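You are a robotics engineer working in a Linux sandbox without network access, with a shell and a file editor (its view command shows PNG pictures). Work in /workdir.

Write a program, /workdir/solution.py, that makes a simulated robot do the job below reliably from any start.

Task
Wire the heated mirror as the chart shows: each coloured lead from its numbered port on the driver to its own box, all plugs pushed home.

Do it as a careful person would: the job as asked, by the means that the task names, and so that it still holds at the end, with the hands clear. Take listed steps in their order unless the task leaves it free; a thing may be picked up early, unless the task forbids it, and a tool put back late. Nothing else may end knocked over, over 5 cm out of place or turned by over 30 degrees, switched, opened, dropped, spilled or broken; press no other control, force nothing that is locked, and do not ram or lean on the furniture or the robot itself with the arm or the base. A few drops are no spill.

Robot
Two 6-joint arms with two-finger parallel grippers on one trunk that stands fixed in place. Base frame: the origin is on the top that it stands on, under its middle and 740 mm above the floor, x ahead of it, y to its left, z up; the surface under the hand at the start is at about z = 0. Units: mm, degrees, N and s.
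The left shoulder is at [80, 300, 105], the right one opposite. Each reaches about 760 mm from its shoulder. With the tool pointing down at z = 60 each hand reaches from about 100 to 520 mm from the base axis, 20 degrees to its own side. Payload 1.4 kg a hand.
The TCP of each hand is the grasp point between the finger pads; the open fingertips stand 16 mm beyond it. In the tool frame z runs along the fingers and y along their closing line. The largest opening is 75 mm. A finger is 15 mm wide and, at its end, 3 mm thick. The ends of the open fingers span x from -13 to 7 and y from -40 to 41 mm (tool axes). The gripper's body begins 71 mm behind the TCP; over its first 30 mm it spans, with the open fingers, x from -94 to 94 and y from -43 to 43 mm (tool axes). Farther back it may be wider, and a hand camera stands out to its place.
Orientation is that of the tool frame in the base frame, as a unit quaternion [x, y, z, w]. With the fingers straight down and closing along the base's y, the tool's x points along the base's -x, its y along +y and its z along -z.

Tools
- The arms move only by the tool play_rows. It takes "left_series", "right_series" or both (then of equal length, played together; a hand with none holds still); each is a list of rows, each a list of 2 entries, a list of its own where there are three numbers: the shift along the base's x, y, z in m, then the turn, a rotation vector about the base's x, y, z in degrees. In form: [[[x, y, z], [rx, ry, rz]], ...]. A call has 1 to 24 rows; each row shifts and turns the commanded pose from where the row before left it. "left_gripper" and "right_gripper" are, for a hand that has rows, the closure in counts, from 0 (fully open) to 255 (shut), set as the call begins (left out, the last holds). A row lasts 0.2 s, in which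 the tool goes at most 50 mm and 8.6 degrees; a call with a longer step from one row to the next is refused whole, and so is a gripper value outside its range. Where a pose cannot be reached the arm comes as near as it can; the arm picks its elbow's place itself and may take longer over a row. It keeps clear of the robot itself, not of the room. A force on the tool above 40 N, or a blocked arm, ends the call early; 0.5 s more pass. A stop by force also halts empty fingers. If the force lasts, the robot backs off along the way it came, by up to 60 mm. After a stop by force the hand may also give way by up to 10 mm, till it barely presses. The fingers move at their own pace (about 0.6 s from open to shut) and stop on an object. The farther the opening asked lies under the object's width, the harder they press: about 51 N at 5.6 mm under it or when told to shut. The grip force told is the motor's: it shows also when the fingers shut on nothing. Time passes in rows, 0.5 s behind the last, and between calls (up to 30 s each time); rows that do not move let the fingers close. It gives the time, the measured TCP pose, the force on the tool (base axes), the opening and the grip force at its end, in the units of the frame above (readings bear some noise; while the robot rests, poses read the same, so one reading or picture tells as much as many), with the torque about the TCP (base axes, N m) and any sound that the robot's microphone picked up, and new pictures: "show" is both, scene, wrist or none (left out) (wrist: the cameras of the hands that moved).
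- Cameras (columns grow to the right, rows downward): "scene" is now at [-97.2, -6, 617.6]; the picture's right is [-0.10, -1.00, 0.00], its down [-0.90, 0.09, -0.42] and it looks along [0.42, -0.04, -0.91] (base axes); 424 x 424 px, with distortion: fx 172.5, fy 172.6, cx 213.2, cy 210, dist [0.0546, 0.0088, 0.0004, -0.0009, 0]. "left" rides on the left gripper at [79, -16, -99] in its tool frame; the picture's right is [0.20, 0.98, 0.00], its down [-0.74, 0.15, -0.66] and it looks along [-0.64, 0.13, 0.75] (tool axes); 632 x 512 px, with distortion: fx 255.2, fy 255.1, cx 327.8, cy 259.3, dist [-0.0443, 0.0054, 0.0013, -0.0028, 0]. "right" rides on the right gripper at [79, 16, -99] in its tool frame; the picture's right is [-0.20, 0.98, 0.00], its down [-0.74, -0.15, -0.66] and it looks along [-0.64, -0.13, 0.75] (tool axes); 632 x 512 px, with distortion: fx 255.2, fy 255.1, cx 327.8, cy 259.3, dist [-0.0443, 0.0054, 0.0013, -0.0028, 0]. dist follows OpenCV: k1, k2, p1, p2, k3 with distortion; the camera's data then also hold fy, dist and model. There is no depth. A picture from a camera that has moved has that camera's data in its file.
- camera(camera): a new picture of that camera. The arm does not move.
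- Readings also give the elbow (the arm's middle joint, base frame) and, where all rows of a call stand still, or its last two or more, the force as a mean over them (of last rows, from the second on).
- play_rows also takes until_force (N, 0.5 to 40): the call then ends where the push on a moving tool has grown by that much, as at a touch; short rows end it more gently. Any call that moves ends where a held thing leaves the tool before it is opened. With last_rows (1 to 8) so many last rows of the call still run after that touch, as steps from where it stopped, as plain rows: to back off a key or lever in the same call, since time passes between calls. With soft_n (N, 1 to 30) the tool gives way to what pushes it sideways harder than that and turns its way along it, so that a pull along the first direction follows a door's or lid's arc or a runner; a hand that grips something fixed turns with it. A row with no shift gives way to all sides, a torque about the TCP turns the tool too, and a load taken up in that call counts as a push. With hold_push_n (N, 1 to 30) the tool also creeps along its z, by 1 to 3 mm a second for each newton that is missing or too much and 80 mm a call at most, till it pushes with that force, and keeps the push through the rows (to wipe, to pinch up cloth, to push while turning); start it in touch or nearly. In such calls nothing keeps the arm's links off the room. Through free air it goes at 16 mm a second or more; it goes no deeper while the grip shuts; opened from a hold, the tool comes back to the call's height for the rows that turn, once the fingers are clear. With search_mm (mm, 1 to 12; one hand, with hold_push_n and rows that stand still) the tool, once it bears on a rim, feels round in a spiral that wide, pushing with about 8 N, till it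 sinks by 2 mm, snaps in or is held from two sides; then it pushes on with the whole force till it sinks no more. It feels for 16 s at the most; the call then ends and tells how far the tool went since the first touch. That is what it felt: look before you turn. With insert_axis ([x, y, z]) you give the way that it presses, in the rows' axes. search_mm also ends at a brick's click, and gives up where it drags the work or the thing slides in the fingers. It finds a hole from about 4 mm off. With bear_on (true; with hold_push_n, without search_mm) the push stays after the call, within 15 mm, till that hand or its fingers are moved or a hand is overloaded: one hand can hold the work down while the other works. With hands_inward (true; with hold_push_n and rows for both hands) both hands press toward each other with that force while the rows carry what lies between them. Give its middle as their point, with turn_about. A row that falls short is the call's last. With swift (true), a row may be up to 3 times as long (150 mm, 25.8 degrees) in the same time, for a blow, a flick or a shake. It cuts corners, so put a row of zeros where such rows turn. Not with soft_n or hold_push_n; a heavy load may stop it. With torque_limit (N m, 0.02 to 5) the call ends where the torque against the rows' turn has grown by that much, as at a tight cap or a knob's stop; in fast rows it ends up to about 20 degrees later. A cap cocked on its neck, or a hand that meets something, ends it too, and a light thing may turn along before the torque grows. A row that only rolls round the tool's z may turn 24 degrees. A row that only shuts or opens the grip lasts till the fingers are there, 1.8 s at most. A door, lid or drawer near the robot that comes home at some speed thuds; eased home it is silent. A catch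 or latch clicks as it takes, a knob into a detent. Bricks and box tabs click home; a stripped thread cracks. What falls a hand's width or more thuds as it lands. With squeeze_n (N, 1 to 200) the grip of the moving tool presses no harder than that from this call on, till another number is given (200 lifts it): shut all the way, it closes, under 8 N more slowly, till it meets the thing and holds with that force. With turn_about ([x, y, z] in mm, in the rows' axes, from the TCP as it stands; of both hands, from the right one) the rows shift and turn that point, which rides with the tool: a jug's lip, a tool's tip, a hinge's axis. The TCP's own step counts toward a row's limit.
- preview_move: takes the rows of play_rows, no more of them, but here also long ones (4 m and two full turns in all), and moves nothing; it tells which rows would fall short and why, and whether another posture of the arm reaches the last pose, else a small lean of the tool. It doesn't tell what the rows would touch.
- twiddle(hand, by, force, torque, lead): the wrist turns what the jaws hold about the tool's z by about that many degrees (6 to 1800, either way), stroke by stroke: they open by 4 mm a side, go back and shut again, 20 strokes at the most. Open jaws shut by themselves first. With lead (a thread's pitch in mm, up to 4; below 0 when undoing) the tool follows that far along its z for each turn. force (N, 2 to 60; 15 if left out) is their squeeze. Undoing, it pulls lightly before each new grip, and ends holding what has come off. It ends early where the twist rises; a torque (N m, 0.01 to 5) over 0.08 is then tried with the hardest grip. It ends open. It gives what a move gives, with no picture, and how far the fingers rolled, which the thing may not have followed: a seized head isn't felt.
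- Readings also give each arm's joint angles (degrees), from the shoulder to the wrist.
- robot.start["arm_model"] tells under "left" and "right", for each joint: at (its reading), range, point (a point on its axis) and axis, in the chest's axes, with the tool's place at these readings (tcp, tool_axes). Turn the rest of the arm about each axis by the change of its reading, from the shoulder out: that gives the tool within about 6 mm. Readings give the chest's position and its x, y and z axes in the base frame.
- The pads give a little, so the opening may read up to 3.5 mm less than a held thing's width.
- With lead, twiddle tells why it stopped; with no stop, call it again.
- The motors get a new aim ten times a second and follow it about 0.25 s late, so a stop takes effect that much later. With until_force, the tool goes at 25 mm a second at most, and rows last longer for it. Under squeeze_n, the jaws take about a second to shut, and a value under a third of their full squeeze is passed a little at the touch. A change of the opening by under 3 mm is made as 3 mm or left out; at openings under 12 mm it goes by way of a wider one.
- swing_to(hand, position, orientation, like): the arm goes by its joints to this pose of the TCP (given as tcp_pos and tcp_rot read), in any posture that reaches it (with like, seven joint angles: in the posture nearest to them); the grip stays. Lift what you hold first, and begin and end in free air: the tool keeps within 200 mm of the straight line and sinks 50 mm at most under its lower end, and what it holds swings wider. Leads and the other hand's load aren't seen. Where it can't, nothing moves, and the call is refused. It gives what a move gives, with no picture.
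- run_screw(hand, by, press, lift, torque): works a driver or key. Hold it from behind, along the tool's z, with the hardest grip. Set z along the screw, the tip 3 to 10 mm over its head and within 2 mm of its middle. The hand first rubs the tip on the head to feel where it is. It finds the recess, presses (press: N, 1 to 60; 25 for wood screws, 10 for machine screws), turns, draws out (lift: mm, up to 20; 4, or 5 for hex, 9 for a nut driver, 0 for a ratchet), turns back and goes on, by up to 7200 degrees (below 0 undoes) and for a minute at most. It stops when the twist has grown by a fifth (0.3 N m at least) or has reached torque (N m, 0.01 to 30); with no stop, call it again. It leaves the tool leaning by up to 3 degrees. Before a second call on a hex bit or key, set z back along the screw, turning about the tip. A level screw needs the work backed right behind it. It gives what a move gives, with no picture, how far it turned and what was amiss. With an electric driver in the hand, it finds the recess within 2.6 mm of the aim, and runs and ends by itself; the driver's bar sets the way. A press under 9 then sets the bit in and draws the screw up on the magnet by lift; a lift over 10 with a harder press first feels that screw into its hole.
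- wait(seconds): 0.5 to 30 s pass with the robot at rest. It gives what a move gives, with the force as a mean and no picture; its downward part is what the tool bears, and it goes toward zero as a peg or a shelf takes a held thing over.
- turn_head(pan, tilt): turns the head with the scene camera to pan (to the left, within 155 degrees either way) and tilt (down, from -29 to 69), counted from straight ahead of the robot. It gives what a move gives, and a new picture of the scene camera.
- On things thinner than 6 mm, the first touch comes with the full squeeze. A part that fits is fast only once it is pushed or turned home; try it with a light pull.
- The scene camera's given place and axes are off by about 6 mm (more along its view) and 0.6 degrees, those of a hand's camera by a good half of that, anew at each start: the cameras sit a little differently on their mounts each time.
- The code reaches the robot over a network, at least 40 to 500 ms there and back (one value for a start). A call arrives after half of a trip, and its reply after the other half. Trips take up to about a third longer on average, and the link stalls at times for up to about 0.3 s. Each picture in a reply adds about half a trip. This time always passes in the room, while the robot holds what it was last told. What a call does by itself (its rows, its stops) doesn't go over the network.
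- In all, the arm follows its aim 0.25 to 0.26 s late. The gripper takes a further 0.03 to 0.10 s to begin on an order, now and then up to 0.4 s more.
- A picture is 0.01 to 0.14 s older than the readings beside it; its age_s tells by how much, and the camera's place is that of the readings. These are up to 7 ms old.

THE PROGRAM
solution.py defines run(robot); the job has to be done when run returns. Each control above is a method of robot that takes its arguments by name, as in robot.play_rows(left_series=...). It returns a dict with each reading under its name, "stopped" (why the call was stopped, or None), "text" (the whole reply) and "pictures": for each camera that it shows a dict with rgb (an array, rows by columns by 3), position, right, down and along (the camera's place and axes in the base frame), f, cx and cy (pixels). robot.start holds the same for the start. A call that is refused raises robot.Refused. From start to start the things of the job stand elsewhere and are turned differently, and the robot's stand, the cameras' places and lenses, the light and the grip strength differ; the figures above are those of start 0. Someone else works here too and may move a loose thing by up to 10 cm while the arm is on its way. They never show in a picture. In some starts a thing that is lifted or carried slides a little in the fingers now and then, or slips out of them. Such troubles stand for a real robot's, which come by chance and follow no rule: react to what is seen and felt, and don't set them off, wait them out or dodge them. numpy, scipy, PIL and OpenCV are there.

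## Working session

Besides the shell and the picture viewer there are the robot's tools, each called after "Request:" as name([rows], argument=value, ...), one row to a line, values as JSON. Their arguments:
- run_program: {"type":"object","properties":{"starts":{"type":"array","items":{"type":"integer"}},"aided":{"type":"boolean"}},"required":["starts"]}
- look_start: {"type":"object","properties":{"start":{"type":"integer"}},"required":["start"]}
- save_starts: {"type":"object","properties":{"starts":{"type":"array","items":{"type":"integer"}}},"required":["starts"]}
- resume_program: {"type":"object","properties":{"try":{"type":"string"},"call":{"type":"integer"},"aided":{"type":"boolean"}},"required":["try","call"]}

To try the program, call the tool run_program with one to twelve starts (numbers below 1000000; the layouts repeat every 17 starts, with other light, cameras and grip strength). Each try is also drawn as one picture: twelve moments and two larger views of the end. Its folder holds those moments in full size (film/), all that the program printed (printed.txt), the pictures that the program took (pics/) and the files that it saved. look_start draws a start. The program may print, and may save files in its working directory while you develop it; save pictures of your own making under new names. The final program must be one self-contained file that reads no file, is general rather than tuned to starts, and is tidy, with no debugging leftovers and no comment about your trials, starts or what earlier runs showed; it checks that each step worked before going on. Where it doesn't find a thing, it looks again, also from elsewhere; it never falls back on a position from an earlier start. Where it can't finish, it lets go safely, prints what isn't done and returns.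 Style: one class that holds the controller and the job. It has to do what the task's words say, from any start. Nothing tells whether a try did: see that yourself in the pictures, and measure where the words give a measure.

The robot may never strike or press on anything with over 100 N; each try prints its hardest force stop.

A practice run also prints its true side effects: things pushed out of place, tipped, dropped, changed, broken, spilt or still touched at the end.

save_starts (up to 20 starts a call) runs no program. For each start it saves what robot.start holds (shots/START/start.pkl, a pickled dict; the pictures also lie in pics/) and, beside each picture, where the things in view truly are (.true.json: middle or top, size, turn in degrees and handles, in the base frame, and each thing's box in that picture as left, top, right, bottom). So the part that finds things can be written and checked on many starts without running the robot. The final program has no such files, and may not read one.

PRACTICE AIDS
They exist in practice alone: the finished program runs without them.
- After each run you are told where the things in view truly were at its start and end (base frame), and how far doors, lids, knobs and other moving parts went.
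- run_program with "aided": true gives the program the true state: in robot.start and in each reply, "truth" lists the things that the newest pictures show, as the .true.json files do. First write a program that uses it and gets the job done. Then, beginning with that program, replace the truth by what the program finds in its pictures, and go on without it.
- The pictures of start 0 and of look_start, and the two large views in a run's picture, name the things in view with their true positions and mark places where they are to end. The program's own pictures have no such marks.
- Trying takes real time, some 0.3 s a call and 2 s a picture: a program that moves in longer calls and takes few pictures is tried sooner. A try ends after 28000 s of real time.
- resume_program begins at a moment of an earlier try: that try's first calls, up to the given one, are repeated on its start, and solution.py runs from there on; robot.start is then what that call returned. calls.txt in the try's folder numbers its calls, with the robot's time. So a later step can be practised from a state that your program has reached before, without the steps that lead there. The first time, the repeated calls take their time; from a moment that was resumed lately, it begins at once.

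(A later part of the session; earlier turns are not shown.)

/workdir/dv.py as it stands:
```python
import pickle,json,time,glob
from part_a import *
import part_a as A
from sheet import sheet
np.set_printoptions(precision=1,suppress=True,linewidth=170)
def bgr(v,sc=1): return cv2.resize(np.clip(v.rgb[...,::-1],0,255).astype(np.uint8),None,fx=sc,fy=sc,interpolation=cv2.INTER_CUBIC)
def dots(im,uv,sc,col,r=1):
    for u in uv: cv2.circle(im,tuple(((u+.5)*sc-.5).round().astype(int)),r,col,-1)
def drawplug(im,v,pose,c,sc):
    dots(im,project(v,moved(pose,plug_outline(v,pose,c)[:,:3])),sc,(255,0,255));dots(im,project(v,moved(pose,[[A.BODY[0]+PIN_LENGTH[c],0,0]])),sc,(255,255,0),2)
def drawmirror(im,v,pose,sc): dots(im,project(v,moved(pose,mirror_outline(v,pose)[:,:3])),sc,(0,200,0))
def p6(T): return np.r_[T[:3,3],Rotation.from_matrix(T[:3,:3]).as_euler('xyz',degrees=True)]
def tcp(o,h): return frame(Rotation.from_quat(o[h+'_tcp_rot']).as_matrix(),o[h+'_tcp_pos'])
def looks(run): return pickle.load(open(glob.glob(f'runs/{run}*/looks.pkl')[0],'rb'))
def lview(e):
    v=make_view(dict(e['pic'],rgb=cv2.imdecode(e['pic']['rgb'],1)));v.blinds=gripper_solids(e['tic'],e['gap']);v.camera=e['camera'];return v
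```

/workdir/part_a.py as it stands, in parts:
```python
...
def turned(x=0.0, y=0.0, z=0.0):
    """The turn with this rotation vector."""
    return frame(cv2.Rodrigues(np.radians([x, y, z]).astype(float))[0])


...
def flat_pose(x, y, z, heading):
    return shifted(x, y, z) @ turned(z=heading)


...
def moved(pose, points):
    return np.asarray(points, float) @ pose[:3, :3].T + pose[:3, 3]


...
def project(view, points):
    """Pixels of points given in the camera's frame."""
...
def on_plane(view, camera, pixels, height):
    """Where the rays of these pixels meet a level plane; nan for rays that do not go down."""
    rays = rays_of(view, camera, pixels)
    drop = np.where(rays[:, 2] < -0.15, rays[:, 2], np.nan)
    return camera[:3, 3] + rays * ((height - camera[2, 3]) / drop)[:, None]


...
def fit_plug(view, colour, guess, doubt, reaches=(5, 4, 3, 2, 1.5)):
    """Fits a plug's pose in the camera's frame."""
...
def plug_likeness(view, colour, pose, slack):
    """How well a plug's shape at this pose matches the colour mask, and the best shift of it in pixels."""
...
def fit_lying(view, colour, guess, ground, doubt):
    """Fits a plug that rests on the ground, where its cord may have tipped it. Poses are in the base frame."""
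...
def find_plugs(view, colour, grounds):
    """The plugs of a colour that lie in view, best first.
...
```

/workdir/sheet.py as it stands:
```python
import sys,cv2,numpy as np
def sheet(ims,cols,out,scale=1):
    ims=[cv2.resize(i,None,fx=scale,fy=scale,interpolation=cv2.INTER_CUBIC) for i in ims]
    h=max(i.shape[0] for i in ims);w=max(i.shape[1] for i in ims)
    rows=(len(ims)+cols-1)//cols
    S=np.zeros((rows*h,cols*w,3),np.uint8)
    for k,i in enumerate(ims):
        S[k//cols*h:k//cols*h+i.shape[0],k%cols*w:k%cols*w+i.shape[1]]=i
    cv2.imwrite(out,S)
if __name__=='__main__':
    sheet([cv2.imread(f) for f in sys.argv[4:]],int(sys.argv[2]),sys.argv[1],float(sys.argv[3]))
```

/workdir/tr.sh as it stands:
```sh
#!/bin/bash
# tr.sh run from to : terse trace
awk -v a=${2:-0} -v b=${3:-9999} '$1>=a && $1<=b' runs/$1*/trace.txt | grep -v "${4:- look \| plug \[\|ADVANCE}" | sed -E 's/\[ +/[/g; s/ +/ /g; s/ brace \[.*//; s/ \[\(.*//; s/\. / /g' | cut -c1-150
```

```bash
cd /workdir && ./tr.sh 025_start1 623 784 | grep -v preview | cut -c1-125
```

```text
623 915 INSERT red right 4 3 lean 0 mirror [299.1 -137 0.1]
625 920 at [-34.3 -0.8 39.3 0.6 0.2 -0 ] true [-32.9 -1.5 39 ] 89 held [-0.9 0.1 0.7 0.8] 
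627 922 at [-31 0.2 0.9 -0.1 0.2 -0.3] true [-29.9 -0.6 0 ] 90 held [-0.8 -0 0.7 -0.5] 
629 924 at [-26.9 1.3 -2.9 -0.4 0.2 0.6] true [-25.9 0.3 -3 ] 89 held [-1.2 0.1 1 -0.8] 
631 925 at [-16.1 -1.9 0.1 -0.1 -0.4 -0.3] true [-14.9 -2.9 0 ] 90 held [-1.7 0.3 1.3 1.4] 
633 926 at [-13.9 -0.7 -0 -0.1 0.4 0.1] true [-12.9 -1.9 -1 ] 89 held [-1.4 0.3 1.1 0.4] 
635 928 at [-13.6 -0.5 -0.2 -0.1 0.5 0.1] true [-11.9 -0.9 -1 ] 89 held [-1.9 0.4 1.5 0.8] 
637 929 at [-14.2 -0.6 -1.1 -0.1 0.7 0.2] true [-12.9 -1.9 -2 ] 89 held [-1.9 0.4 1.4 1.2] 
639 930 at [-14.3 -0.3 -1.1 -0.1 0.7 -0.3] true [-12.9 -0.9 -2 ] 89 held [-1.9 0.5 1.3 0.9] 
641 932 at [-14.3 -1 -1.4 -0.2 0.4 -0.1] true [-12.9 -1.9 -2 ] 89 held [-2.9 0.6 2 1.3] 
643 933 at [-14.2 -1 -0.7 -0.2 0.4 0.1] true [-11.9 -1.9 -2 ] 89 held [-2.2 0.5 1.6 0.6] 
645 934 at [-13.6 -0.7 -0.2 -0.3 0.4 0.3] true [-11.9 -1.9 -1 ] 89 held [-2 0.4 1.5 0.9] 
647 935 at [-13.6 -0.7 -0.4 -0.2 0.4 0.2] true [-11.9 -1.9 -1 ] 89 held [-2.2 0.4 1.6 0.9] 
649 937 at [-13.4 -0.7 -0.4 -0.1 0.4 0.1] true [-11.9 -1.9 -1 ] 89 held [-2 0.3 1.4 0.5] 
656 949 braced left [-30.4 120.7 10.8] tilt 15 calls 6
658 955 push 14 
659 955 at [-10.9 2.4 -3.1 0.5 2.3 0.4] true [-8.8 2 -4 ] 87 held [-1.7 0.2 1 1.2] 
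661 957 at [-9.8 0.5 1 0.3 -1.2 -0.7] true [-7.9 0 0 ] 92 held [-2.8 0.5 1.8 1.3] 
663 959 at [-14 3.2 2.5 0.7 -2.4 -0.3] true [-11.8 2.1 2 ] 93 held [-2.5 0.3 1.7 2 ] 
665 960 at [-17.7 1.8 -0.7 0.3 -0.6 0.3] true [-15.8 1.2 -1 ] 91 held [-2.5 0.3 2 -0.5] 
667 962 at [-14 1.1 -1.6 -0.1 -0 0.1] true [-11.9 0.1 -2 ] 90 held [-2.3 0.3 1.7 -0.4] 
669 963 at [-12 -0.8 -2.1 -0.2 0.1 0.1] true [-9.9 -1.9 -3 ] 90 held [-2.3 0.3 1.6 -0.1] 
672 971 push 14 
673 971 at [-11.1 -0.9 -3.1 0.4 2.6 0.3] true [-8.9 -2 -4 ] 88 held [-1.4 0.1 1 -0.2] 
675 973 at [-18.3 -1.8 -3.2 0.3 1 -0.1] true [-16.9 -2.8 -4 ] 89 held [-1.9 0.2 1.5 -1.5] 
677 974 at [-21.1 1.1 2.2 0 -0.4 0.1] true [-19.9 0.2 2 ] 91 held [-1.7 0.1 1.3 -1.2] 
679 976 at [-18.4 1.2 2.9 -0.1 -0.4 0.2] true [-16.9 0.2 2 ] 91 held [-1 -0.1 0.5 -0.1] 
681 977 at [-13.7 -1.5 0.8 -0.4 0.2 -0.3] true [-11.9 -1.9 1 ] 90 held [-1.1 -0 0.6 0.9] 
683 978 at [-13.1 -0.3 0.9 0.3 0.6 0.2] true [-11.9 -0.9 1 ] 90 held [-1.1 0 0.7 1.2] 
685 980 at [-13 -0.4 0.8 0.3 0.6 0.1] true [-11.9 -0.9 1 ] 90 held [-0.6 -0.1 0.3 0.2] 
687 981 at [-13.4 -1.1 1.1 -0.2 0.6 -0.1] true [-11.9 -1.9 1 ] 90 held [-1.9 0.2 1.1 1.1] 
689 982 at [-13 -1.1 0.7 -0.1 0.5 -0 ] true [-11.9 -1.9 1 ] 90 held [-0.7 -0 0.4 0.6] 
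691 984 at [-13.1 -0.6 0.9 -0.1 0.4 0 ] true [-11.9 -0.9 1 ] 90 held [-1.5 0 0.8 0.6] 
694 991 push 14 
695 991 at [-4.8 -0.1 1.3 -0.6 0.4 0.3] true [-2.9 -1.1 1 ] 90 held [-1.5 0.1 1 0.4] 
697 998 push 19 
698 998 at [-4.6 0 1.4 -0.3 0.4 0.1] true [-2.9 -1.1 1 ] 90 held [-1.2 0.1 0.9 0.5] 
700 1002 STOP stopped in row 14 (right hand): the arm was blocked; the commanded pose is now the measured one
700 1002 push 24 
701 1002 at [-10.2 -0.3 1.7 -0.6 2.8 0.9] true [-8.9 -1 2 ] 88 held [-1.3 0 1 -1.2] 
703 1004 at [-15.1 -2.5 2.4 -0.7 0.8 0.1] true [-13.9 -2.9 2 ] 90 held [-0.6 -0.1 0.4 0.1] 
703 1004 FAILED 3 [295.8 -138 0.2]
704 1006 LAY red right 4 [-35 -15 84.]
708 1017 at [-18.5 3.9 54.7 -0.3 -0.6 -0.1] true [-17.8 3.7 54.5] 91 held [-1 0.2 1.3 -0.9] 
710 1019 at [-13.3 -2.1 9.8 -0.1 -0.5 -0.2] true [-13.3 -1.9 9.5] 91 held [-1.1 0.1 1.2 -2.3] 
715 1026 seek red calls 2 [-36 -17.1 20.2 8 83.1]
715 1026 endings 3 [1.1 inf 2.1 inf 0.8 inf inf inf] [-30 0 -30 0 0 0 0 0] calls 0
715 1026 plan red from [-36 -17.1 83.1] [inf inf inf 2.8 0.8 inf 2.7 inf] 4 END lean 0
717 1031 plan red from [-35.5 -17 85.3] [inf inf inf 2.8 0.8 inf 2.7 inf] 4 END lean 0
722 1039 INSERT red right 4 3 lean 0 mirror [298.4 -136.9 0.1]
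724 1044 at [-33 2 39.7 0.7 -0.1 0.5] true [-31.8 1.4 39 ] 89 held [-0.3 0.3 0.3 1.1] 
726 1046 at [-31.3 0.2 -0 -0 0 -0.2] true [-29.9 -0.6 -1 ] 89 held [-1.2 0.3 0.9 0.7] 
728 1047 at [-24.9 -1.4 -2.3 -0.5 0.4 -0.4] true [-22.9 -2.7 -3 ] 89 held [-0.8 0.2 0.6 -0.1] 
730 1049 at [-17.3 -1.6 -0.2 -0.3 -0.1 -0.1] true [-14.9 -2.9 -1 ] 89 held [-0.9 0.2 0.7 -0.4] 
732 1050 at [-12.4 0.4 0.5 0.2 -0 -0 ] true [-10.9 0.1 0 ] 89 held [-1 0.2 0.8 1.1] 
739 1063 braced left [-29.7 118.4 10.7] tilt 15 calls 6
741 1068 push 14 
742 1068 at [-5.1 0.1 1.5 0.3 0.7 0.2] true [-2.9 -1.1 1 ] 90 held [-0.6 0.1 0.6 0.2] 
744 1075 push 19 
745 1075 at [-4.9 0.1 1.6 0.4 0.8 0.3] true [-2.9 -1.1 1 ] 90 held [-1.5 0.3 1.2 0.9] 
747 1081 push 24 
748 1081 at [-5.3 0.2 1.8 0.8 0.5 0.1] true [-2.9 -1.1 1 ] 90 held [-1.5 0.3 1.3 1 ] 
750 1085 STOP stopped in row 13 (right hand): the force on the tool passed its limit at 40 N (the readings are from after the
750 1085 push 29 
751 1085 at [-10.7 -0.1 2.7 0.6 2.9 0.6] true [-7.9 -1 2 ] 88 held [-1.1 0.1 0.9 -1 ] 
753 1087 at [-12.2 -0.2 3.3 0.9 0.3 -0.1] true [-9.9 -0.9 3 ] 91 held [-1.4 0.2 1.1 -0.4] 
755 1089 at [-23.2 -1.5 -1.6 -0.4 0.2 -0.1] true [-20.9 -2.7 -2 ] 91 held [-1.8 0.3 1.6 -1.7] 
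757 1090 at [-18.6 1 -1 -0.4 0.1 -0 ] true [-15.9 0.2 -2 ] 91 held [-1.1 0.2 1.1 -1.9] 
759 1092 at [-13.4 -0.2 -1.2 -0.1 -0.7 -0 ] true [-10.9 -0.9 -2 ] 92 held [-0.9 0.2 1 -2 ] 
761 1093 at [-11.1 -0.4 -2.8 0.1 -0.1 -0.1] true [-8.9 -1 -4 ] 91 held [-1.2 0.3 1.2 -2.1] 
763 1094 at [-11.1 -0.6 -1.4 -0.1 0 0.3] true [-8.9 -1 -2 ] 91 held [-1.7 0.2 1.4 -0.8] 
766 1102 push 14 
767 1102 at [-11.1 -0.7 -3 0.1 2.5 0.5] true [-8.9 -2 -4 ] 88 held [-1.2 0.2 1 -3.4] 
769 1105 at [-18.8 -0.7 -2.1 0.4 0.9 0.2] true [-16.9 -1.8 -3 ] 90 held [-1.6 0.3 1.5 -1.7] 
771 1106 at [-20.4 0.3 2.4 -0.1 -0.3 0.2] true [-17.9 -0.8 1 ] 91 held [-1.5 0.2 1.4 -1.6] 
773 1108 at [-18 0.8 2.2 -0.1 -0.3 0 ] true [-15.9 0.2 1 ] 91 held [-1.5 0.2 1.4 -1.8] 
775 1109 at [-13.5 0.1 2.1 -0.2 -0.3 -0.3] true [-10.9 -0.9 1 ] 91 held [-1.1 0.1 0.9 -0.6] 
778 1117 push 14 
779 1117 at [-5.2 0.1 1.5 0.4 0.5 0.2] true [-2.9 -1.1 1 ] 90 held [-1.1 0.2 0.9 -0.6] 
781 1123 push 19 
782 1123 at [-5 0.1 1.7 0.2 0.9 0.1] true [-2.9 -1.1 1 ] 90 held [-1.1 0.2 1 -0.9] 
784 1127 STOP stopped in row 13 (left hand): the force on the tool passed its limit at 41 N (the readings are from after the 
784 1127 push 24 
```

```bash
cd /workdir && awk '$1>=629 && $1<=649' runs/025_start1/trace.txt | grep look | sed -E 's/\[ +/[/g; s/ +/ /g' | cut -c1-130; ls runs/025_start1 runs/025_start1/film | head -30; sed -n 633,640p runs/025_start1/calls.txt | cut -c1-260; cat show.py
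```

```text
629 924 look r 204 0.68 corr [0.7 1.3 -0.2 -0.1 0. -0.3] F [-0.8, -0.5, -0.7] gap 12.1
631 925 look r 174 0.67 corr [-0.1 -0.5 0.1 -0. -0.1 -0. ] F [-4.9, -3.3, -2.4] gap 12.1
633 926 look r 173 0.67 corr [0.1 0.2 -0.1 0. -0. -0.1] F [-3.0, -1.8, -0.6] gap 12.1
635 928 look r 172 0.66 corr [-0.1 -0.5 0.3 -0. 0.1 0.1] F [1.1, -0.2, 0.2] gap 12.1
637 929 look r 173 0.67 corr [0.5 -0. 0.2 0. 0. -0.1] F [4.3, 4.5, 0.7] gap 12.1
639 930 look r 171 0.67 corr [0. 0.2 -0.1 0.1 0. -0. ] F [2.5, 2.4, 0.6] gap 12.1
641 932 look r 172 0.67 corr [-0.1 -0.3 -0. -0. 0. 0.2] F [0.4, 0.5, 0.7] gap 12.1
643 933 look r 172 0.67 corr [-0.1 -0.1 -0.1 -0.1 -0. -0. ] F [-7.0, -3.9, -2.2] gap 12.1
645 934 look r 172 0.67 corr [0.2 0.5 -0.1 0.1 -0. -0.1] F [0.1, 0.6, 0.9] gap 12.1
647 935 look r 173 0.67 corr [-0. -0.1 -0.2 -0.1 0. 0. ] F [-5.2, -2.0, 0.2] gap 12.1
649 937 look r 171 0.66 corr [-0.1 -0.2 0.1 -0. 0. -0. ] F [-3.1, -1.9, -0.5] gap 12.1
runs/025_start1:
calls.txt
film
film.png
looks.pkl
pics
printed.txt
snaps.pkl
solution.py
trace.txt

runs/025_start1/film:
00_0s.png
01_38s.png
02_87s.png
03_192s.png
04_305s.png
05_481s.png
06_669s.png
07_811s.png
08_1006s.png
09_1378s.png
10_1702s.png
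11_1857s.png
633 926.6 s camera
634 927.7 s play_rows
635 927.9 s camera
636 929.0 s play_rows
637 929.2 s camera
638 930.3 s play_rows
639 930.5 s camera
640 931.6 s play_rows
# show.py run n1 n2 ... : hand pictures with fitted mirror drawn
import sys
from dv import *
ims=[];run=None
for a in sys.argv[1:]:
    if '_' in a: L=looks(a);continue
    e=min([e for e in L if e['hand']!='scene'],key=lambda e:abs(e['n']-int(a)));v=lview(e);im=bgr(v)
    drawmirror(im,v,inv(e['camera'])@e['mirror'],1)
    if e['held']: drawplug(im,v,e['tic']@e['held']['pose'],e['held']['colour'],1)
    cv2.putText(im,'%d %s %s'%(e['n'],e['hand'],e['reg']),(5,20),0,.6,(255,0,255),2);ims.append(im[:400,40:600])
sheet(ims,min(len(ims),3),'v/a.png')
```

```bash
cd /workdir && cat dv.py && cat > t31.py <<'EOF'
from dv import *
L=looks('025_start1')
for e in L:
    if e['hand']!='scene' and 625<=e['n']<=651: s=e['state'];print(e['n'],s['time'],s['right_tcp_pos'],s['right_joint angles'],s['right_force'],s['right_moment'])
EOF
python3 t31.py; python3 show.py 025_start1 641 695
```

```text
import pickle,json,time,glob
from part_a import *
import part_a as A
from sheet import sheet
np.set_printoptions(precision=1,suppress=True,linewidth=170)
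def bgr(v,sc=1): return cv2.resize(np.clip(v.rgb[...,::-1],0,255).astype(np.uint8),None,fx=sc,fy=sc,interpolation=cv2.INTER_CUBIC)
def dots(im,uv,sc,col,r=1):
    for u in uv: cv2.circle(im,tuple(((u+.5)*sc-.5).round().astype(int)),r,col,-1)
def drawplug(im,v,pose,c,sc):
    dots(im,project(v,moved(pose,plug_outline(v,pose,c)[:,:3])),sc,(255,0,255));dots(im,project(v,moved(pose,[[A.BODY[0]+PIN_LENGTH[c],0,0]])),sc,(255,255,0),2)
def drawmirror(im,v,pose,sc): dots(im,project(v,moved(pose,mirror_outline(v,pose)[:,:3])),sc,(0,200,0))
def p6(T): return np.r_[T[:3,3],Rotation.from_matrix(T[:3,:3]).as_euler('xyz',degrees=True)]
def tcp(o,h): return frame(Rotation.from_quat(o[h+'_tcp_rot']).as_matrix(),o[h+'_tcp_pos'])
def looks(run): return pickle.load(open(glob.glob(f'runs/{run}*/looks.pkl')[0],'rb'))
def lview(e):
    v=make_view(dict(e['pic'],rgb=cv2.imdecode(e['pic']['rgb'],1)));v.blinds=gripper_solids(e['tic'],e['gap']);v.camera=e['camera'];return v
```

View /workdir/v/a.png

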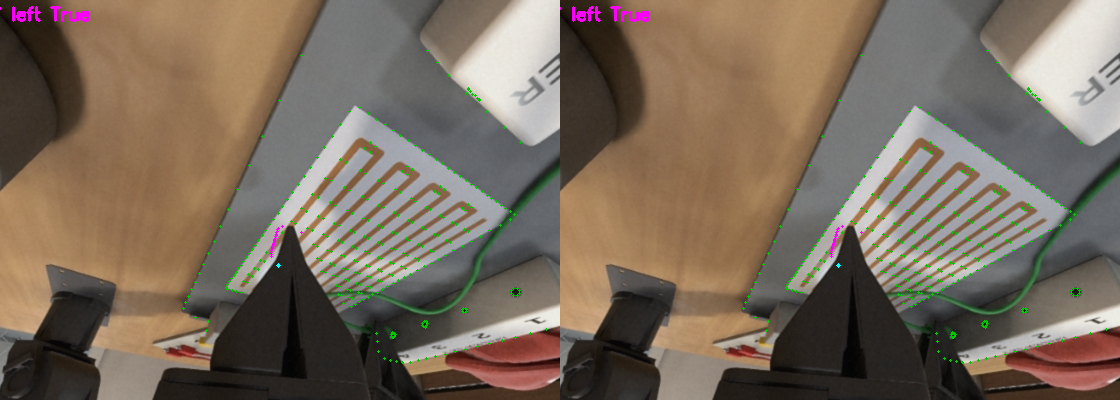

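```bash
cd /workdir && sed -i "s#def looks(run): return pickle.load(open(glob.glob(f'runs/{run}\*/looks.pkl')\[0\],'rb'))#def looks(run): return pickle.load(open(sorted(glob.glob(f'runs/{run}*/looks.pkl'),key=len)[0],'rb'))#" dv.py && sed -i 's#runs/$1\*/trace.txt#runs/$1/trace.txt#' tr.sh && python3 t31.py; python3 show.py 025_start1 641 695
```

```text
625 920.1 [313.4, -153.9, 82.4] [30.3, -2.1, 0.0, 116.0, 49.0, 97.5, 27.7] [0.4, 0.6, 2.5] [-0.05, 0.13, 0.05]
627 921.9 [316.0, -152.6, 43.5] [30.5, 0.9, 0.0, 122.0, 40.2, 98.0, 27.7] [0.1, -0.6, 3.4] [0.05, 0.14, 0.03]
629 923.5 [321.0, -152.9, 39.8] [30.1, 2.3, 0.0, 121.4, 39.4, 98.0, 26.7] [-0.8, -0.5, -0.7] [0.03, 0.05, 0.02]
631 925.2 [331.9, -155.3, 42.6] [28.6, 3.2, 0.0, 120.0, 39.3, 97.8, 26.3] [-4.9, -3.3, -2.4] [-0.02, -0.03, 0.0]
633 926.5 [334.4, -154.6, 42.5] [28.3, 4.3, 0.0, 118.7, 40.0, 97.2, 25.7] [-3.0, -1.8, -0.6] [0.0, -0.03, -0.03]
635 927.7 [334.7, -153.9, 42.4] [28.5, 4.5, 0.0, 118.6, 40.0, 97.4, 25.7] [1.1, -0.2, 0.2] [0.02, -0.06, 0.03]
637 929.0 [334.7, -154.0, 41.9] [28.2, 4.6, 0.0, 118.6, 40.0, 97.0, 25.5] [4.3, 4.5, 0.7] [-0.13, 0.05, -0.08]
639 930.3 [334.7, -153.9, 41.9] [28.2, 4.6, 0.0, 118.6, 40.0, 97.1, 26.0] [2.5, 2.4, 0.6] [-0.12, 0.04, -0.08]
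641 931.6 [334.6, -154.4, 41.5] [28.4, 4.4, 0.0, 118.9, 39.6, 97.4, 25.7] [0.4, 0.5, 0.7] [0.01, 0.03, -0.02]
643 932.9 [334.8, -154.3, 41.8] [28.4, 4.5, 0.0, 118.8, 39.8, 97.4, 25.6] [-7.0, -3.9, -2.2] [0.07, -0.1, -0.03]
645 934.1 [335.7, -154.6, 42.3] [28.3, 4.4, 0.0, 118.7, 39.7, 97.4, 25.4] [0.1, 0.6, 0.9] [-0.03, -0.04, -0.07]
647 935.4 [335.8, -154.5, 42.0] [28.3, 4.5, 0.0, 118.6, 39.7, 97.4, 25.5] [-5.2, -2.0, 0.2] [-0.03, -0.06, -0.05]
649 936.7 [335.7, -154.2, 42.1] [28.4, 4.5, 0.0, 118.7, 39.7, 97.4, 25.7] [-3.1, -1.9, -0.5] [-0.01, -0.02, 0.02]
```

View /workdir/v/a.png

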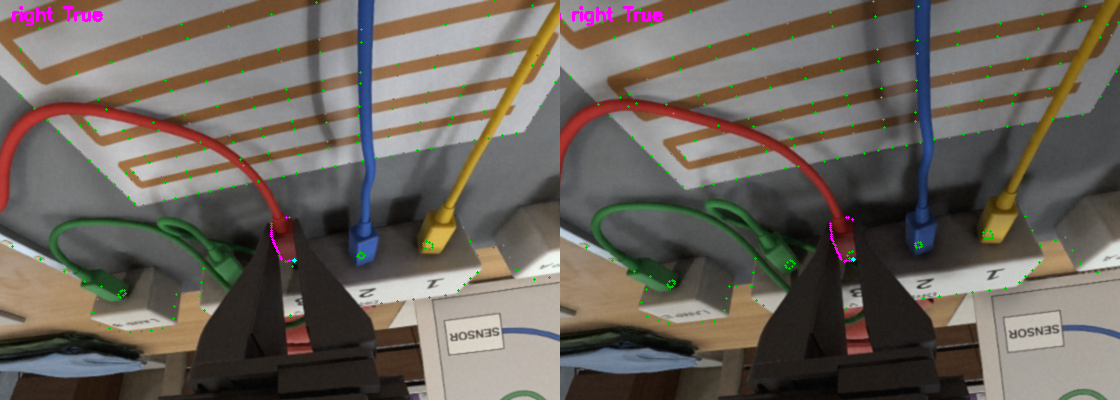

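```bash
cd /workdir; for r in 025_start4 025_start12; do echo == $r; grep -E "SETBACK|SEATED|FAILED|INSERT|LAY|STOP|LOST|CRASH|INSPECT|TEXT" runs/$r/trace.txt | sed -E 's/\[ +/[/g; s/ +/ /g; s/\[\(.*//; s/ mirror \[.*//' | cut -c1-100 | awk '{printf "%s | ", $0} END {print ""}'; done; grep -h preview runs/025_start{0,1,12}/trace.txt | sed -E 's/^ *[0-9]+ +[0-9]+ +//; s/; short.*//; s/row [0-9]+//' | sort | uniq -c | sort -rn | head
```

```text
== 025_start4
 25 65 LAY green left 1 [-95. -60. -108.] |  43 101 INSERT green left 0 4 lean -10 |  62 138 SEATED 4 [334.7 167.9 -0.1] |  76 170 LAY green left 1 [-5. -150. -120.] |  92 203 INSERT green left 0 LAMP B lean -30 | 158 291 FAILED LAMP B [334.1 165.6 -0.1] | 158 291 LAY green left 0 [-50. 30. 60.] | 176 335 INSERT green left 0 LAMP B lean -30 | 253 436 SEATED LAMP B [334.1 165.8 -0.1] | 266 467 INSERT yellow right 6 1 lean 30 | 335 565 FAILED 1 [335.2 170.2 -0.1] | 335 565 LAY yellow right 6 [-65. -75. 144.] | 359 630 INSERT yellow right 4 1 lean 30 | 384 677 STOP stopped in row 12 (right hand): the force on the tool passed its limit at 40 N (the rea | 387 682 STOP stopped in row 12 (right hand): the force on the tool passed its limit at 40 N (the rea | 402 700 FAILED 1 [334.6 165.5 -0.4] | 403 703 LAY yellow right 4 [-50. 30. 60.] | 424 753 INSERT yellow left 0 1 lean 0 | 452 785 FAILED 1 [334.7 166.2 -0.4] | 453 788 LAY yellow left 0 [-80. 45. 36.] | 469 820 INSERT yellow left 0 1 lean 0 | 498 871 SEATED 1 [334.8 166. -0.3] | 515 911 INSERT yellow left 0 LAMP A lean 0 | 526 927 FAILED LAMP A [335.4 165.8 -0.4] | 527 930 LAY yellow left 0 [-20. 150. 84.] | 543 963 INSERT yellow left 0 LAMP A lean 0 | 595 1051 FAILED LAMP A [335.1 167.2 -0.5] | 595 1051 LAY yellow left 0 [25. 150. 60.] | 613 1093 INSERT yellow left 0 LAMP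 A lean 0 | 635 1130 TEXT ['right hand out of reach, approached as far as the arm can: row 2 (row 2: the arm wou | 635 1130 SETBACK the right hand did not arrive | 636 1131 LAY yellow left 0 [-20. 150. 84.] | 655 1177 INSERT yellow left 0 LAMP A lean 0 | 671 1208 TEXT ['right hand out of reach, approached as far as the arm can: row 1 (row 1: the arm wou | 671 1208 SETBACK the right hand did not arrive | 672 1210 LAY yellow left 0 [10. 135. 48.] | 691 1254 INSERT yellow left 0 LAMP A lean 0 | 709 1287 TEXT ['right hand out of reach, approached as far as the arm can: row 1 (row 1: the arm wou | 709 1287 SETBACK the right hand did not arrive | 710 1288 LAY yellow left 0 [-20. 150. 84.] | 729 1334 INSERT yellow left 0 LAMP A lean 0 | 747 1367 TEXT ['right hand out of reach, approached as far as the arm can: row 1 (row 1: the arm wou | 747 1367 SETBACK the right hand did not arrive | 748 1369 LAY yellow left 0 [10. 135. 48.] | 767 1413 INSERT yellow left 0 LAMP A lean 0 | 777 1427 FAILED LAMP A [334.5 167.9 -0.8] | 778 1430 LAY yellow left 0 [-20. 150. 84.] | 794 1463 INSERT yellow left 0 LAMP A lean 0 | 796 1468 FAILED LAMP A [334.2 167.9 -0.7] | 796 1468 LAY yellow left 0 [10. 135. 48.] | 812 1500 INSERT yellow left 0 LAMP A lean 0 | 859 1575 FAILED LAMP A [335. 167.9 -0.6] | 860 1577 LAY yellow left 0 [-20. 150. 84.] | 878 1620 INSERT yellow left 0 LAMP A lean 0 | 880 1625 FAILED LAMP A [334.5 168.3 -0.7] | 880 1625 LAY yellow left 0 [10. 135. 48.] | 896 1656 INSERT yellow left 0 LAMP A lean 0 | 917 1693 TEXT ['right hand out of reach, approached as far as the arm can: row 1 (row 1: the arm wou | 917 1693 SETBACK the right hand did not arrive | 917 1693 CRASH arrive') | <run_path>.Setback: the right hand did not arrive | | During handling of t | 
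== 025_start12
 24 47 LAY yellow right 5 [-95. -60. 108.] |  40 74 INSERT yellow right 4 1 lean -10 |  86 91 SETBACK the free hand cannot hold the mirror |  87 96 LAY yellow right 4 [-95. -15. 120.] | 108 136 INSERT yellow right 4 1 lean -10 | 150 150 SETBACK the free hand cannot hold the mirror | 151 155 LAY yellow right 4 [25. -150. 0.] | 163 180 LOST yellow [304.4 -103.7 21. 0. -12.3 85.3]  | 167 189 LOST yellow [304.6 -103.4 19.3 0. -3.5 84.6]  | 171 197 LOST yellow [304.8 -103.5 19. 0. -2.3 83.9]  | 175 205 LOST yellow [305.1 -103.7 18.9 0. -1.6 84.3]  | 179 214 LOST yellow [304.7 -103.8 19.8 0. -6.3 85.6]  | 185 225 LOST yellow [306.1 -103. 19.1 0. 3.3 82.2]  | 191 236 LOST yellow [306. -102.7 18.3 0. -0.2 83.4]  | 195 245 LOST yellow [304.9 -103.8 20. -0. -6.6 85.7]  | 201 257 LOST yellow [306.2 -101.3 18.7 -0. 1.1 83.4]  | 205 265 LOST yellow [305.5 -103.7 19.2 -0. -3.4 84.5]  | 209 274 LOST yellow [305.1 -103.9 19.9 -0. -6.5 85.7]  | 215 285 LOST yellow [306.2 -102.5 19.5 0. 6.2 82. ]  | 219 293 LOST yellow [305.4 -103.8 19.2 0. -3. 85.2]  | 223 301 LOST yellow [305.2 -103.8 19.8 0. -6.1 86.1]  | 227 310 LOST yellow [305. -103.9 20.1 0. -6.6 85.9]  | 231 318 LOST yellow [305.1 -104. 19.7 0. -5.1 85.1]  | 235 326 LOST yellow [305.3 -104. 19.5 0. -4.7 85.7]  | 247 348 LAY green left 1 [-80. -75. -144.] | 264 379 INSERT green left 0 4 lean 0 | 312 396 SETBACK the free hand cannot hold the mirror | 313 401 LAY green left 0 [25. 150. 60.] | 332 432 INSERT green left 0 4 lean 0 | 373 445 SETBACK the free hand cannot hold the mirror | 374 450 LAY green left 0 [-20. -15. -36.] | 387 477 LOST green [273.3 -0.3 20.6 -0. 9.9 -16.7]  | 391 487 LOST green [273.5 0.1 19.8 -0. 8.3 -17.9]  | 400 504 INSERT green right 4 4 lean 0 | 420 529 SEATED 4 [292.8 17.5 8.5] | 423 533 TEXT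 ['right hand out of reach, approached as far as the arm can: row 2 (row 2: the arm woul | 423 533 SETBACK the right hand did not arrive | 423 533 CRASH arrive') | <run_path>.Setback: the right hand did not arrive | | During handling of th | 
    241 preview left hand would fall short: (: the arm would meet the other arm
     20 preview right hand would fall short: (: the arm would meet the other arm
     15 preview right hand would fall short: (: the arm would meet the robot's body
      9 preview left hand would fall short: (: the arm would meet the robot's body
```

```bash
cd /workdir && python3 show.py 025_start0 502 504 674 676 025_start1 1221 1223
```

```text
(no output)
```

View /workdir/v/a.png

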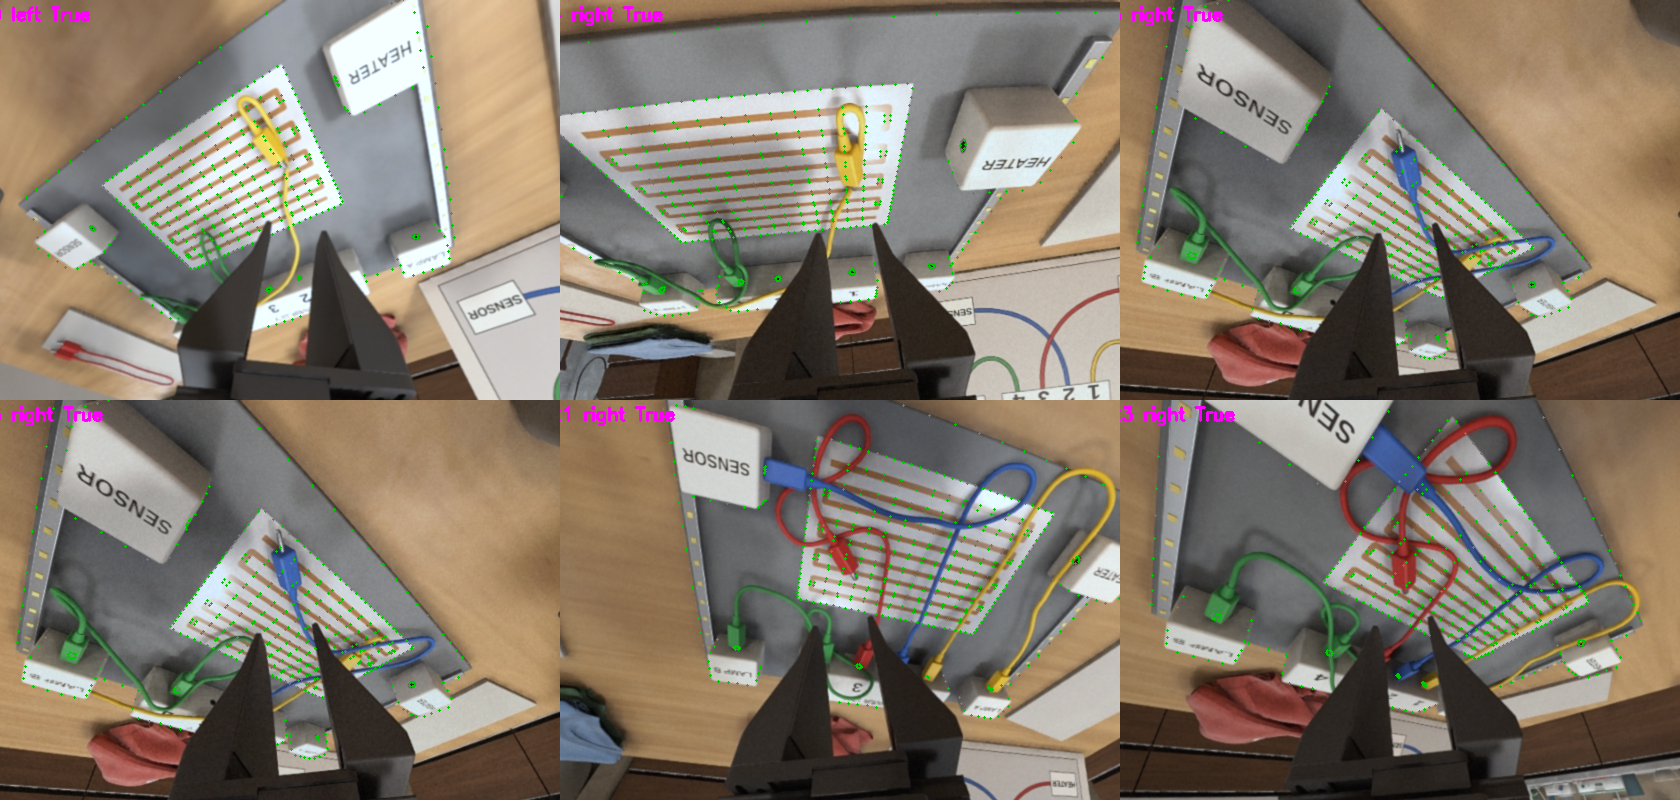

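```bash
cd /workdir && cat > t32.py <<'EOF'
from dv import *
import sys
ims=[]
for run,n,c in (('025_start0',676,'blue'),('025_start0',1007,'blue'),('025_start0',1125,'blue'),('025_start1',1199,'red'),('025_start1',1223,'red'),('025_start12',163,'yellow'),('025_start12',387,'green'),('025_start0',504,'yellow')):
    e=[e for e in looks(run) if e['n']==n and e['hand']!='scene'][0];v=lview(e)
    Ts=[t for t in e['truth'] if t['name']==c+' plug'];eye=v.camera[:3,3]
    t=min(Ts,key=lambda t:norm(project(v,moved(inv(v.camera),t['centre']))-[316,170]))
    px=project(v,moved(inv(v.camera),t['centre']));print(run,n,{k:t[k] for k in t if k in('centre','yaw','tilt','size')})
    best=None
    for h in range(0,360,15):
      for roll in (0,25,-25):
        g=inv(v.camera)@flat_pose(*np.array(t['centre'])+[*(e['mirror'][:2,3]*0),0],h)@turned(x=roll)
        l,off=plug_likeness(v,c,g,15)
        if best is None or l>best[0]: best=(l,h,roll,off)
    p=on_plane(v,v.camera,px+best[3],t['centre'][2])[0]
    f=fit_plug(v,c,inv(v.camera)@flat_pose(*p,best[1])@turned(x=best[2]),(8,8,5,25,10,15));f=fit_plug(v,c,f.pose,(8,8,5,25,10,15))
    fl=fit_lying(v,c,flat_pose(*p,best[1]),12,.5)
    print('   rough %.2f'%best[0],best[1:3],'free',p6(v.camera@f.pose),'share %.2f like %.2f'%(f.share,plug_likeness(v,c,f.pose,1)[0]),'| lying %.2f %.2f'%(fl.share,fl.likeness),'found',len(find_plugs(v,c,lambda v,p:[(12,.5)])))
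    im=bgr(v,3);drawplug(im,v,f.pose,c,3);x,y=(px*3).astype(int);ims.append(cv2.copyMakeBorder(im,200,200,200,200,0)[y+50:y+350,x+50:x+350])
sheet(ims,4,'v/a.png')
EOF
python3 t32.py
```

```text
025_start0 676 {'centre': [182.0, -73.0, 21.0], 'size': [13.0, 13.0, 52.0], 'yaw': -47.0, 'tilt': 90}
   rough 0.81 (225, 25) free [ 182.2  -72.1   23.4   31.9   -1.7 -137.8] share 0.91 like 0.79 | lying 0.42 0.61 found 0
025_start0 1007 {'centre': [185.0, -60.0, 23.0], 'size': [13.0, 13.0, 52.0], 'yaw': -29.0, 'tilt': 83}
   rough 0.68 (225, 25) free [ 186.4  -59.    21.4   46.5    8.2 -127.5] share 0.88 like 0.81 | lying 0.47 0.81 found 0
025_start0 1125 {'centre': [185.0, -60.0, 23.0], 'size': [13.0, 13.0, 52.0], 'yaw': -29.0, 'tilt': 83}
   rough 0.70 (225, 25) free [ 184.9  -59.9   24.    45.6    6.7 -127.2] share 0.91 like 0.80 | lying 0.34 0.57 found 1
025_start1 1199 {'centre': [261.0, -198.0, 21.0], 'size': [13.0, 13.0, 48.0], 'yaw': 134.0, 'tilt': 90}
   rough 0.95 (45, -25) free [ 263.6 -202.6   23.2  -52.8    1.9   43.2] share 0.96 like 0.92 | lying 0.43 0.63 found 1
025_start1 1223 {'centre': [261.0, -198.0, 21.0], 'size': [13.0, 13.0, 48.0], 'yaw': 134.0, 'tilt': 90}
   rough 0.95 (45, 25) free [ 264.3 -203.4   23.8   39.8    1.7   43.1] share 0.97 like 0.92 | lying 0.44 0.76 found 0
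025_start12 163 {'centre': [296.0, -113.0, 20.0], 'size': [13.0, 13.0, 48.0], 'yaw': 172.0, 'tilt': 90}
   rough 0.61 (90, 0) free [ 303.5 -104.6   21.4   22.6    2.9   82.6] share 0.67 like 0.86 | lying 0.44 0.92 found 0
025_start12 387 {'centre': [270.0, -6.0, 21.0], 'size': [13.0, 13.0, 48.0], 'yaw': 67.0, 'tilt': 90}
   rough 0.67 (330, -25) free [275.4   0.1  17.3 -38.3 -16.4 -21. ] share 0.79 like 0.84 | lying 0.52 0.66 found 0
025_start0 504 {'centre': [236.0, 49.0, 21.0], 'size': [13.0, 13.0, 48.0], 'yaw': 89.0, 'tilt': 92}
   rough 0.84 (0, 25) free [235.8  49.1  22.   28.1  -1.3  -2.5] share 0.76 like 0.86 | lying 0.43 0.52 found 0
```

View /workdir/v/a.png

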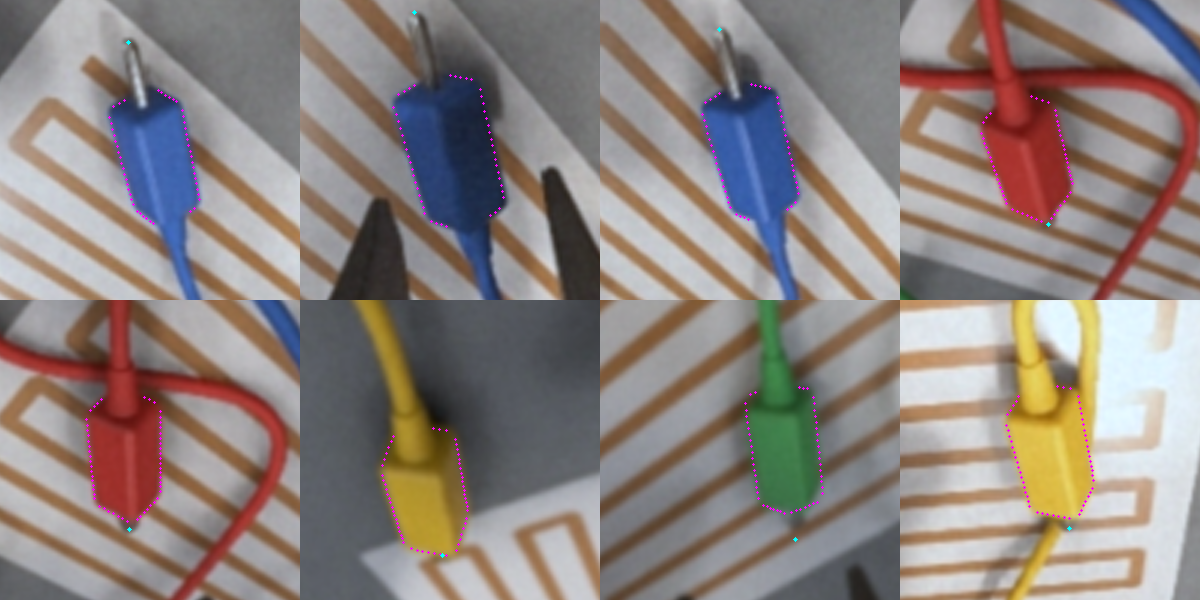

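```bash
cd /workdir; sed -i 's/cut -c1-150/cut -c1-${W:-150}/' tr.sh; W=230 ./tr.sh 025_start4 613 636 | grep -v " at \["; W=230 ./tr.sh 025_start4 660 672 | grep -v " at \["; W=230 ./tr.sh 025_start12 410 423; W=230 ./tr.sh 025_start1 378 383;  ./tr.sh 025_start4 515 527;  ./tr.sh 025_start4 767 778; ./tr.sh 025_start4 794 796
```

```text
613 1093 INSERT yellow left 0 LAMP A lean 0 mirror [335.1 167.5 -0.5]
631 1116 preview right hand would fall short: (row 16: the arm would meet the robot's body; short by 82.0 mm and 14.0 degrees; 
635 1130 TEXT ['right hand out of reach, approached as far as the arm can: row 2 (row 2: the arm would meet the other arm; short by 7.0 mm and 1.0 degrees)']
635 1130 SETBACK the right hand did not arrive
636 1131 LAY yellow left 0 [-20 150 84.]
667 1194 preview right hand would fall short: (row 16: the arm would meet the robot's body; short by 82.0 mm and 14.0 degrees; 
671 1208 TEXT ['right hand out of reach, approached as far as the arm can: row 1 (row 1: the arm would meet the other arm; short by 4.0 mm and 0.0 degrees)']
671 1208 SETBACK the right hand did not arrive
672 1210 LAY yellow left 0 [10 135 48.]
410 512 at [-11.8 -0.1 -0.5 -0.2 -0 0 ] true [-12.9 -0.6 0 ] 88 held [-0 -0.4 2.4 3.9] 
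412 514 preview left hand would fall short: (row 18: the arm would meet the robot's body; short by 10.0 mm and 2.0 degrees; no
413 514 preview left hand would fall short: (row 19: the arm would meet the robot's body; short by 15.0 mm and 3.0 degrees; no
418 524 braced left [-110.7 41.7 12.8] tilt 15 calls 7
420 529 HEARD snap
420 529 push 14 snap
420 529 SEATED 4 [292.8 17.5 8.5]
423 533 TEXT ['right hand out of reach, approached as far as the arm can: row 2 (row 2: the arm would meet the other arm; short by 18.0 mm and 0.0 degrees)']
423 533 SETBACK the right hand did not arrive
423 533 CRASH arrive') | <run_path>.Setback: the right hand did not arrive | | During handling of the above exception, another exception occurred: | | Traceback (most recent call last): | File "solution.py", line 1494, in run | s.
423 533 END 1 real 699 s cpu 101
379 504 HEARD snap
379 504 push 14 snap
379 504 SEATED LAMP B [300.9 -139.6 -0.2]
382 508 TEXT ['right hand out of reach, approached as far as the arm can: row 2 (row 2: the arm would meet the other arm; short by 16.0 mm and 0.0 degrees)']
382 508 SETBACK the right hand did not arrive
515 911 INSERT yellow left 0 LAMP A lean 0 mirror [335 165.6 -0.2]
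518 918 at [-33.9 -0.1 51.3 0.8 -0.4 -0.2] true [-32 0.4 49 ] 89 held [-2.9 -0.3 2.3 2.3] 
520 920 at [-31.4 1.5 0 0.5 -0 0.2] true [-29 1.4 -2 ] 89 held [-3.6 -0.3 2.6 2.8] 
522 923 at [-24.4 1.1 -2.8 0.1 0.5 0.1] true [-22 1.3 -6 ] 88 held [-3.5 -0.3 2.5 2.5] 
524 925 at [-16.6 1 -0.9 -0.2 -0.1 0.2] true [-14 1.1 -4 ] 89 held [-3.9 -0.4 2.8 2.6] 
526 927 at [-13.1 -0 0.4 -0.1 -0.2 0.2] true [-10 1.1 -3 ] 89 held [-4.3 -0.5 3.1 2.9] INSECURE [-0.4 0.3 -6.4] 
526 927 FAILED LAMP A [335.4 165.8 -0.4]
527 930 LAY yellow left 0 [-20 150 84.]
767 1413 INSERT yellow left 0 LAMP A lean 0 mirror [334.3 168 -0.7]
769 1417 at [-32.4 1.7 44.2 0.4 4 0.4] true [-30.9 2.4 42 ] 87 held [-3.3 -0.2 3.2 3.9] 
771 1420 at [-32.4 -0.6 -2.8 -0.1 0.8 -0.6] true [-32 0.4 -3 ] 91 held [-4.1 -0.4 3.8 4.3] 
773 1423 at [-24.9 -0.1 0.1 0.1 -0.1 -0 ] true [-23 0.3 -2 ] 92 held [-4.7 -0.5 4.2 4.5] INSECURE [-0.3 0.1 -6.8] 
775 1425 at [-19 0.5 -0.8 -0.1 0.4 0.1] true [-17 1.2 -3 ] 92 held [-4.7 -0.5 4.2 4.3] INSECURE [0 0.2 -7 ] 
777 1427 at [-12.6 0.1 0.8 -0.2 0 0 ] true [-10 0.1 -2 ] 92 held [-4.7 -0.5 4.2 4 ] INSECURE [0 0.2 -7 ] 
777 1427 FAILED LAMP A [334.5 167.9 -0.8]
778 1430 LAY yellow left 0 [-20 150 84.]
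794 1463 INSERT yellow left 0 LAMP A lean 0 mirror [334.2 168 -0.7]
796 1468 at [-35.1 2.5 42.3 0.7 4.1 0.9] true [-33.9 3.5 41 ] 88 held [-4.5 -0.4 3.4 3.5] INSECURE [0.4 0.1 -5.7] 
796 1468 FAILED LAMP A [334.2 167.9 -0.7]
796 1468 LAY yellow left 0 [10 135 48.]
```

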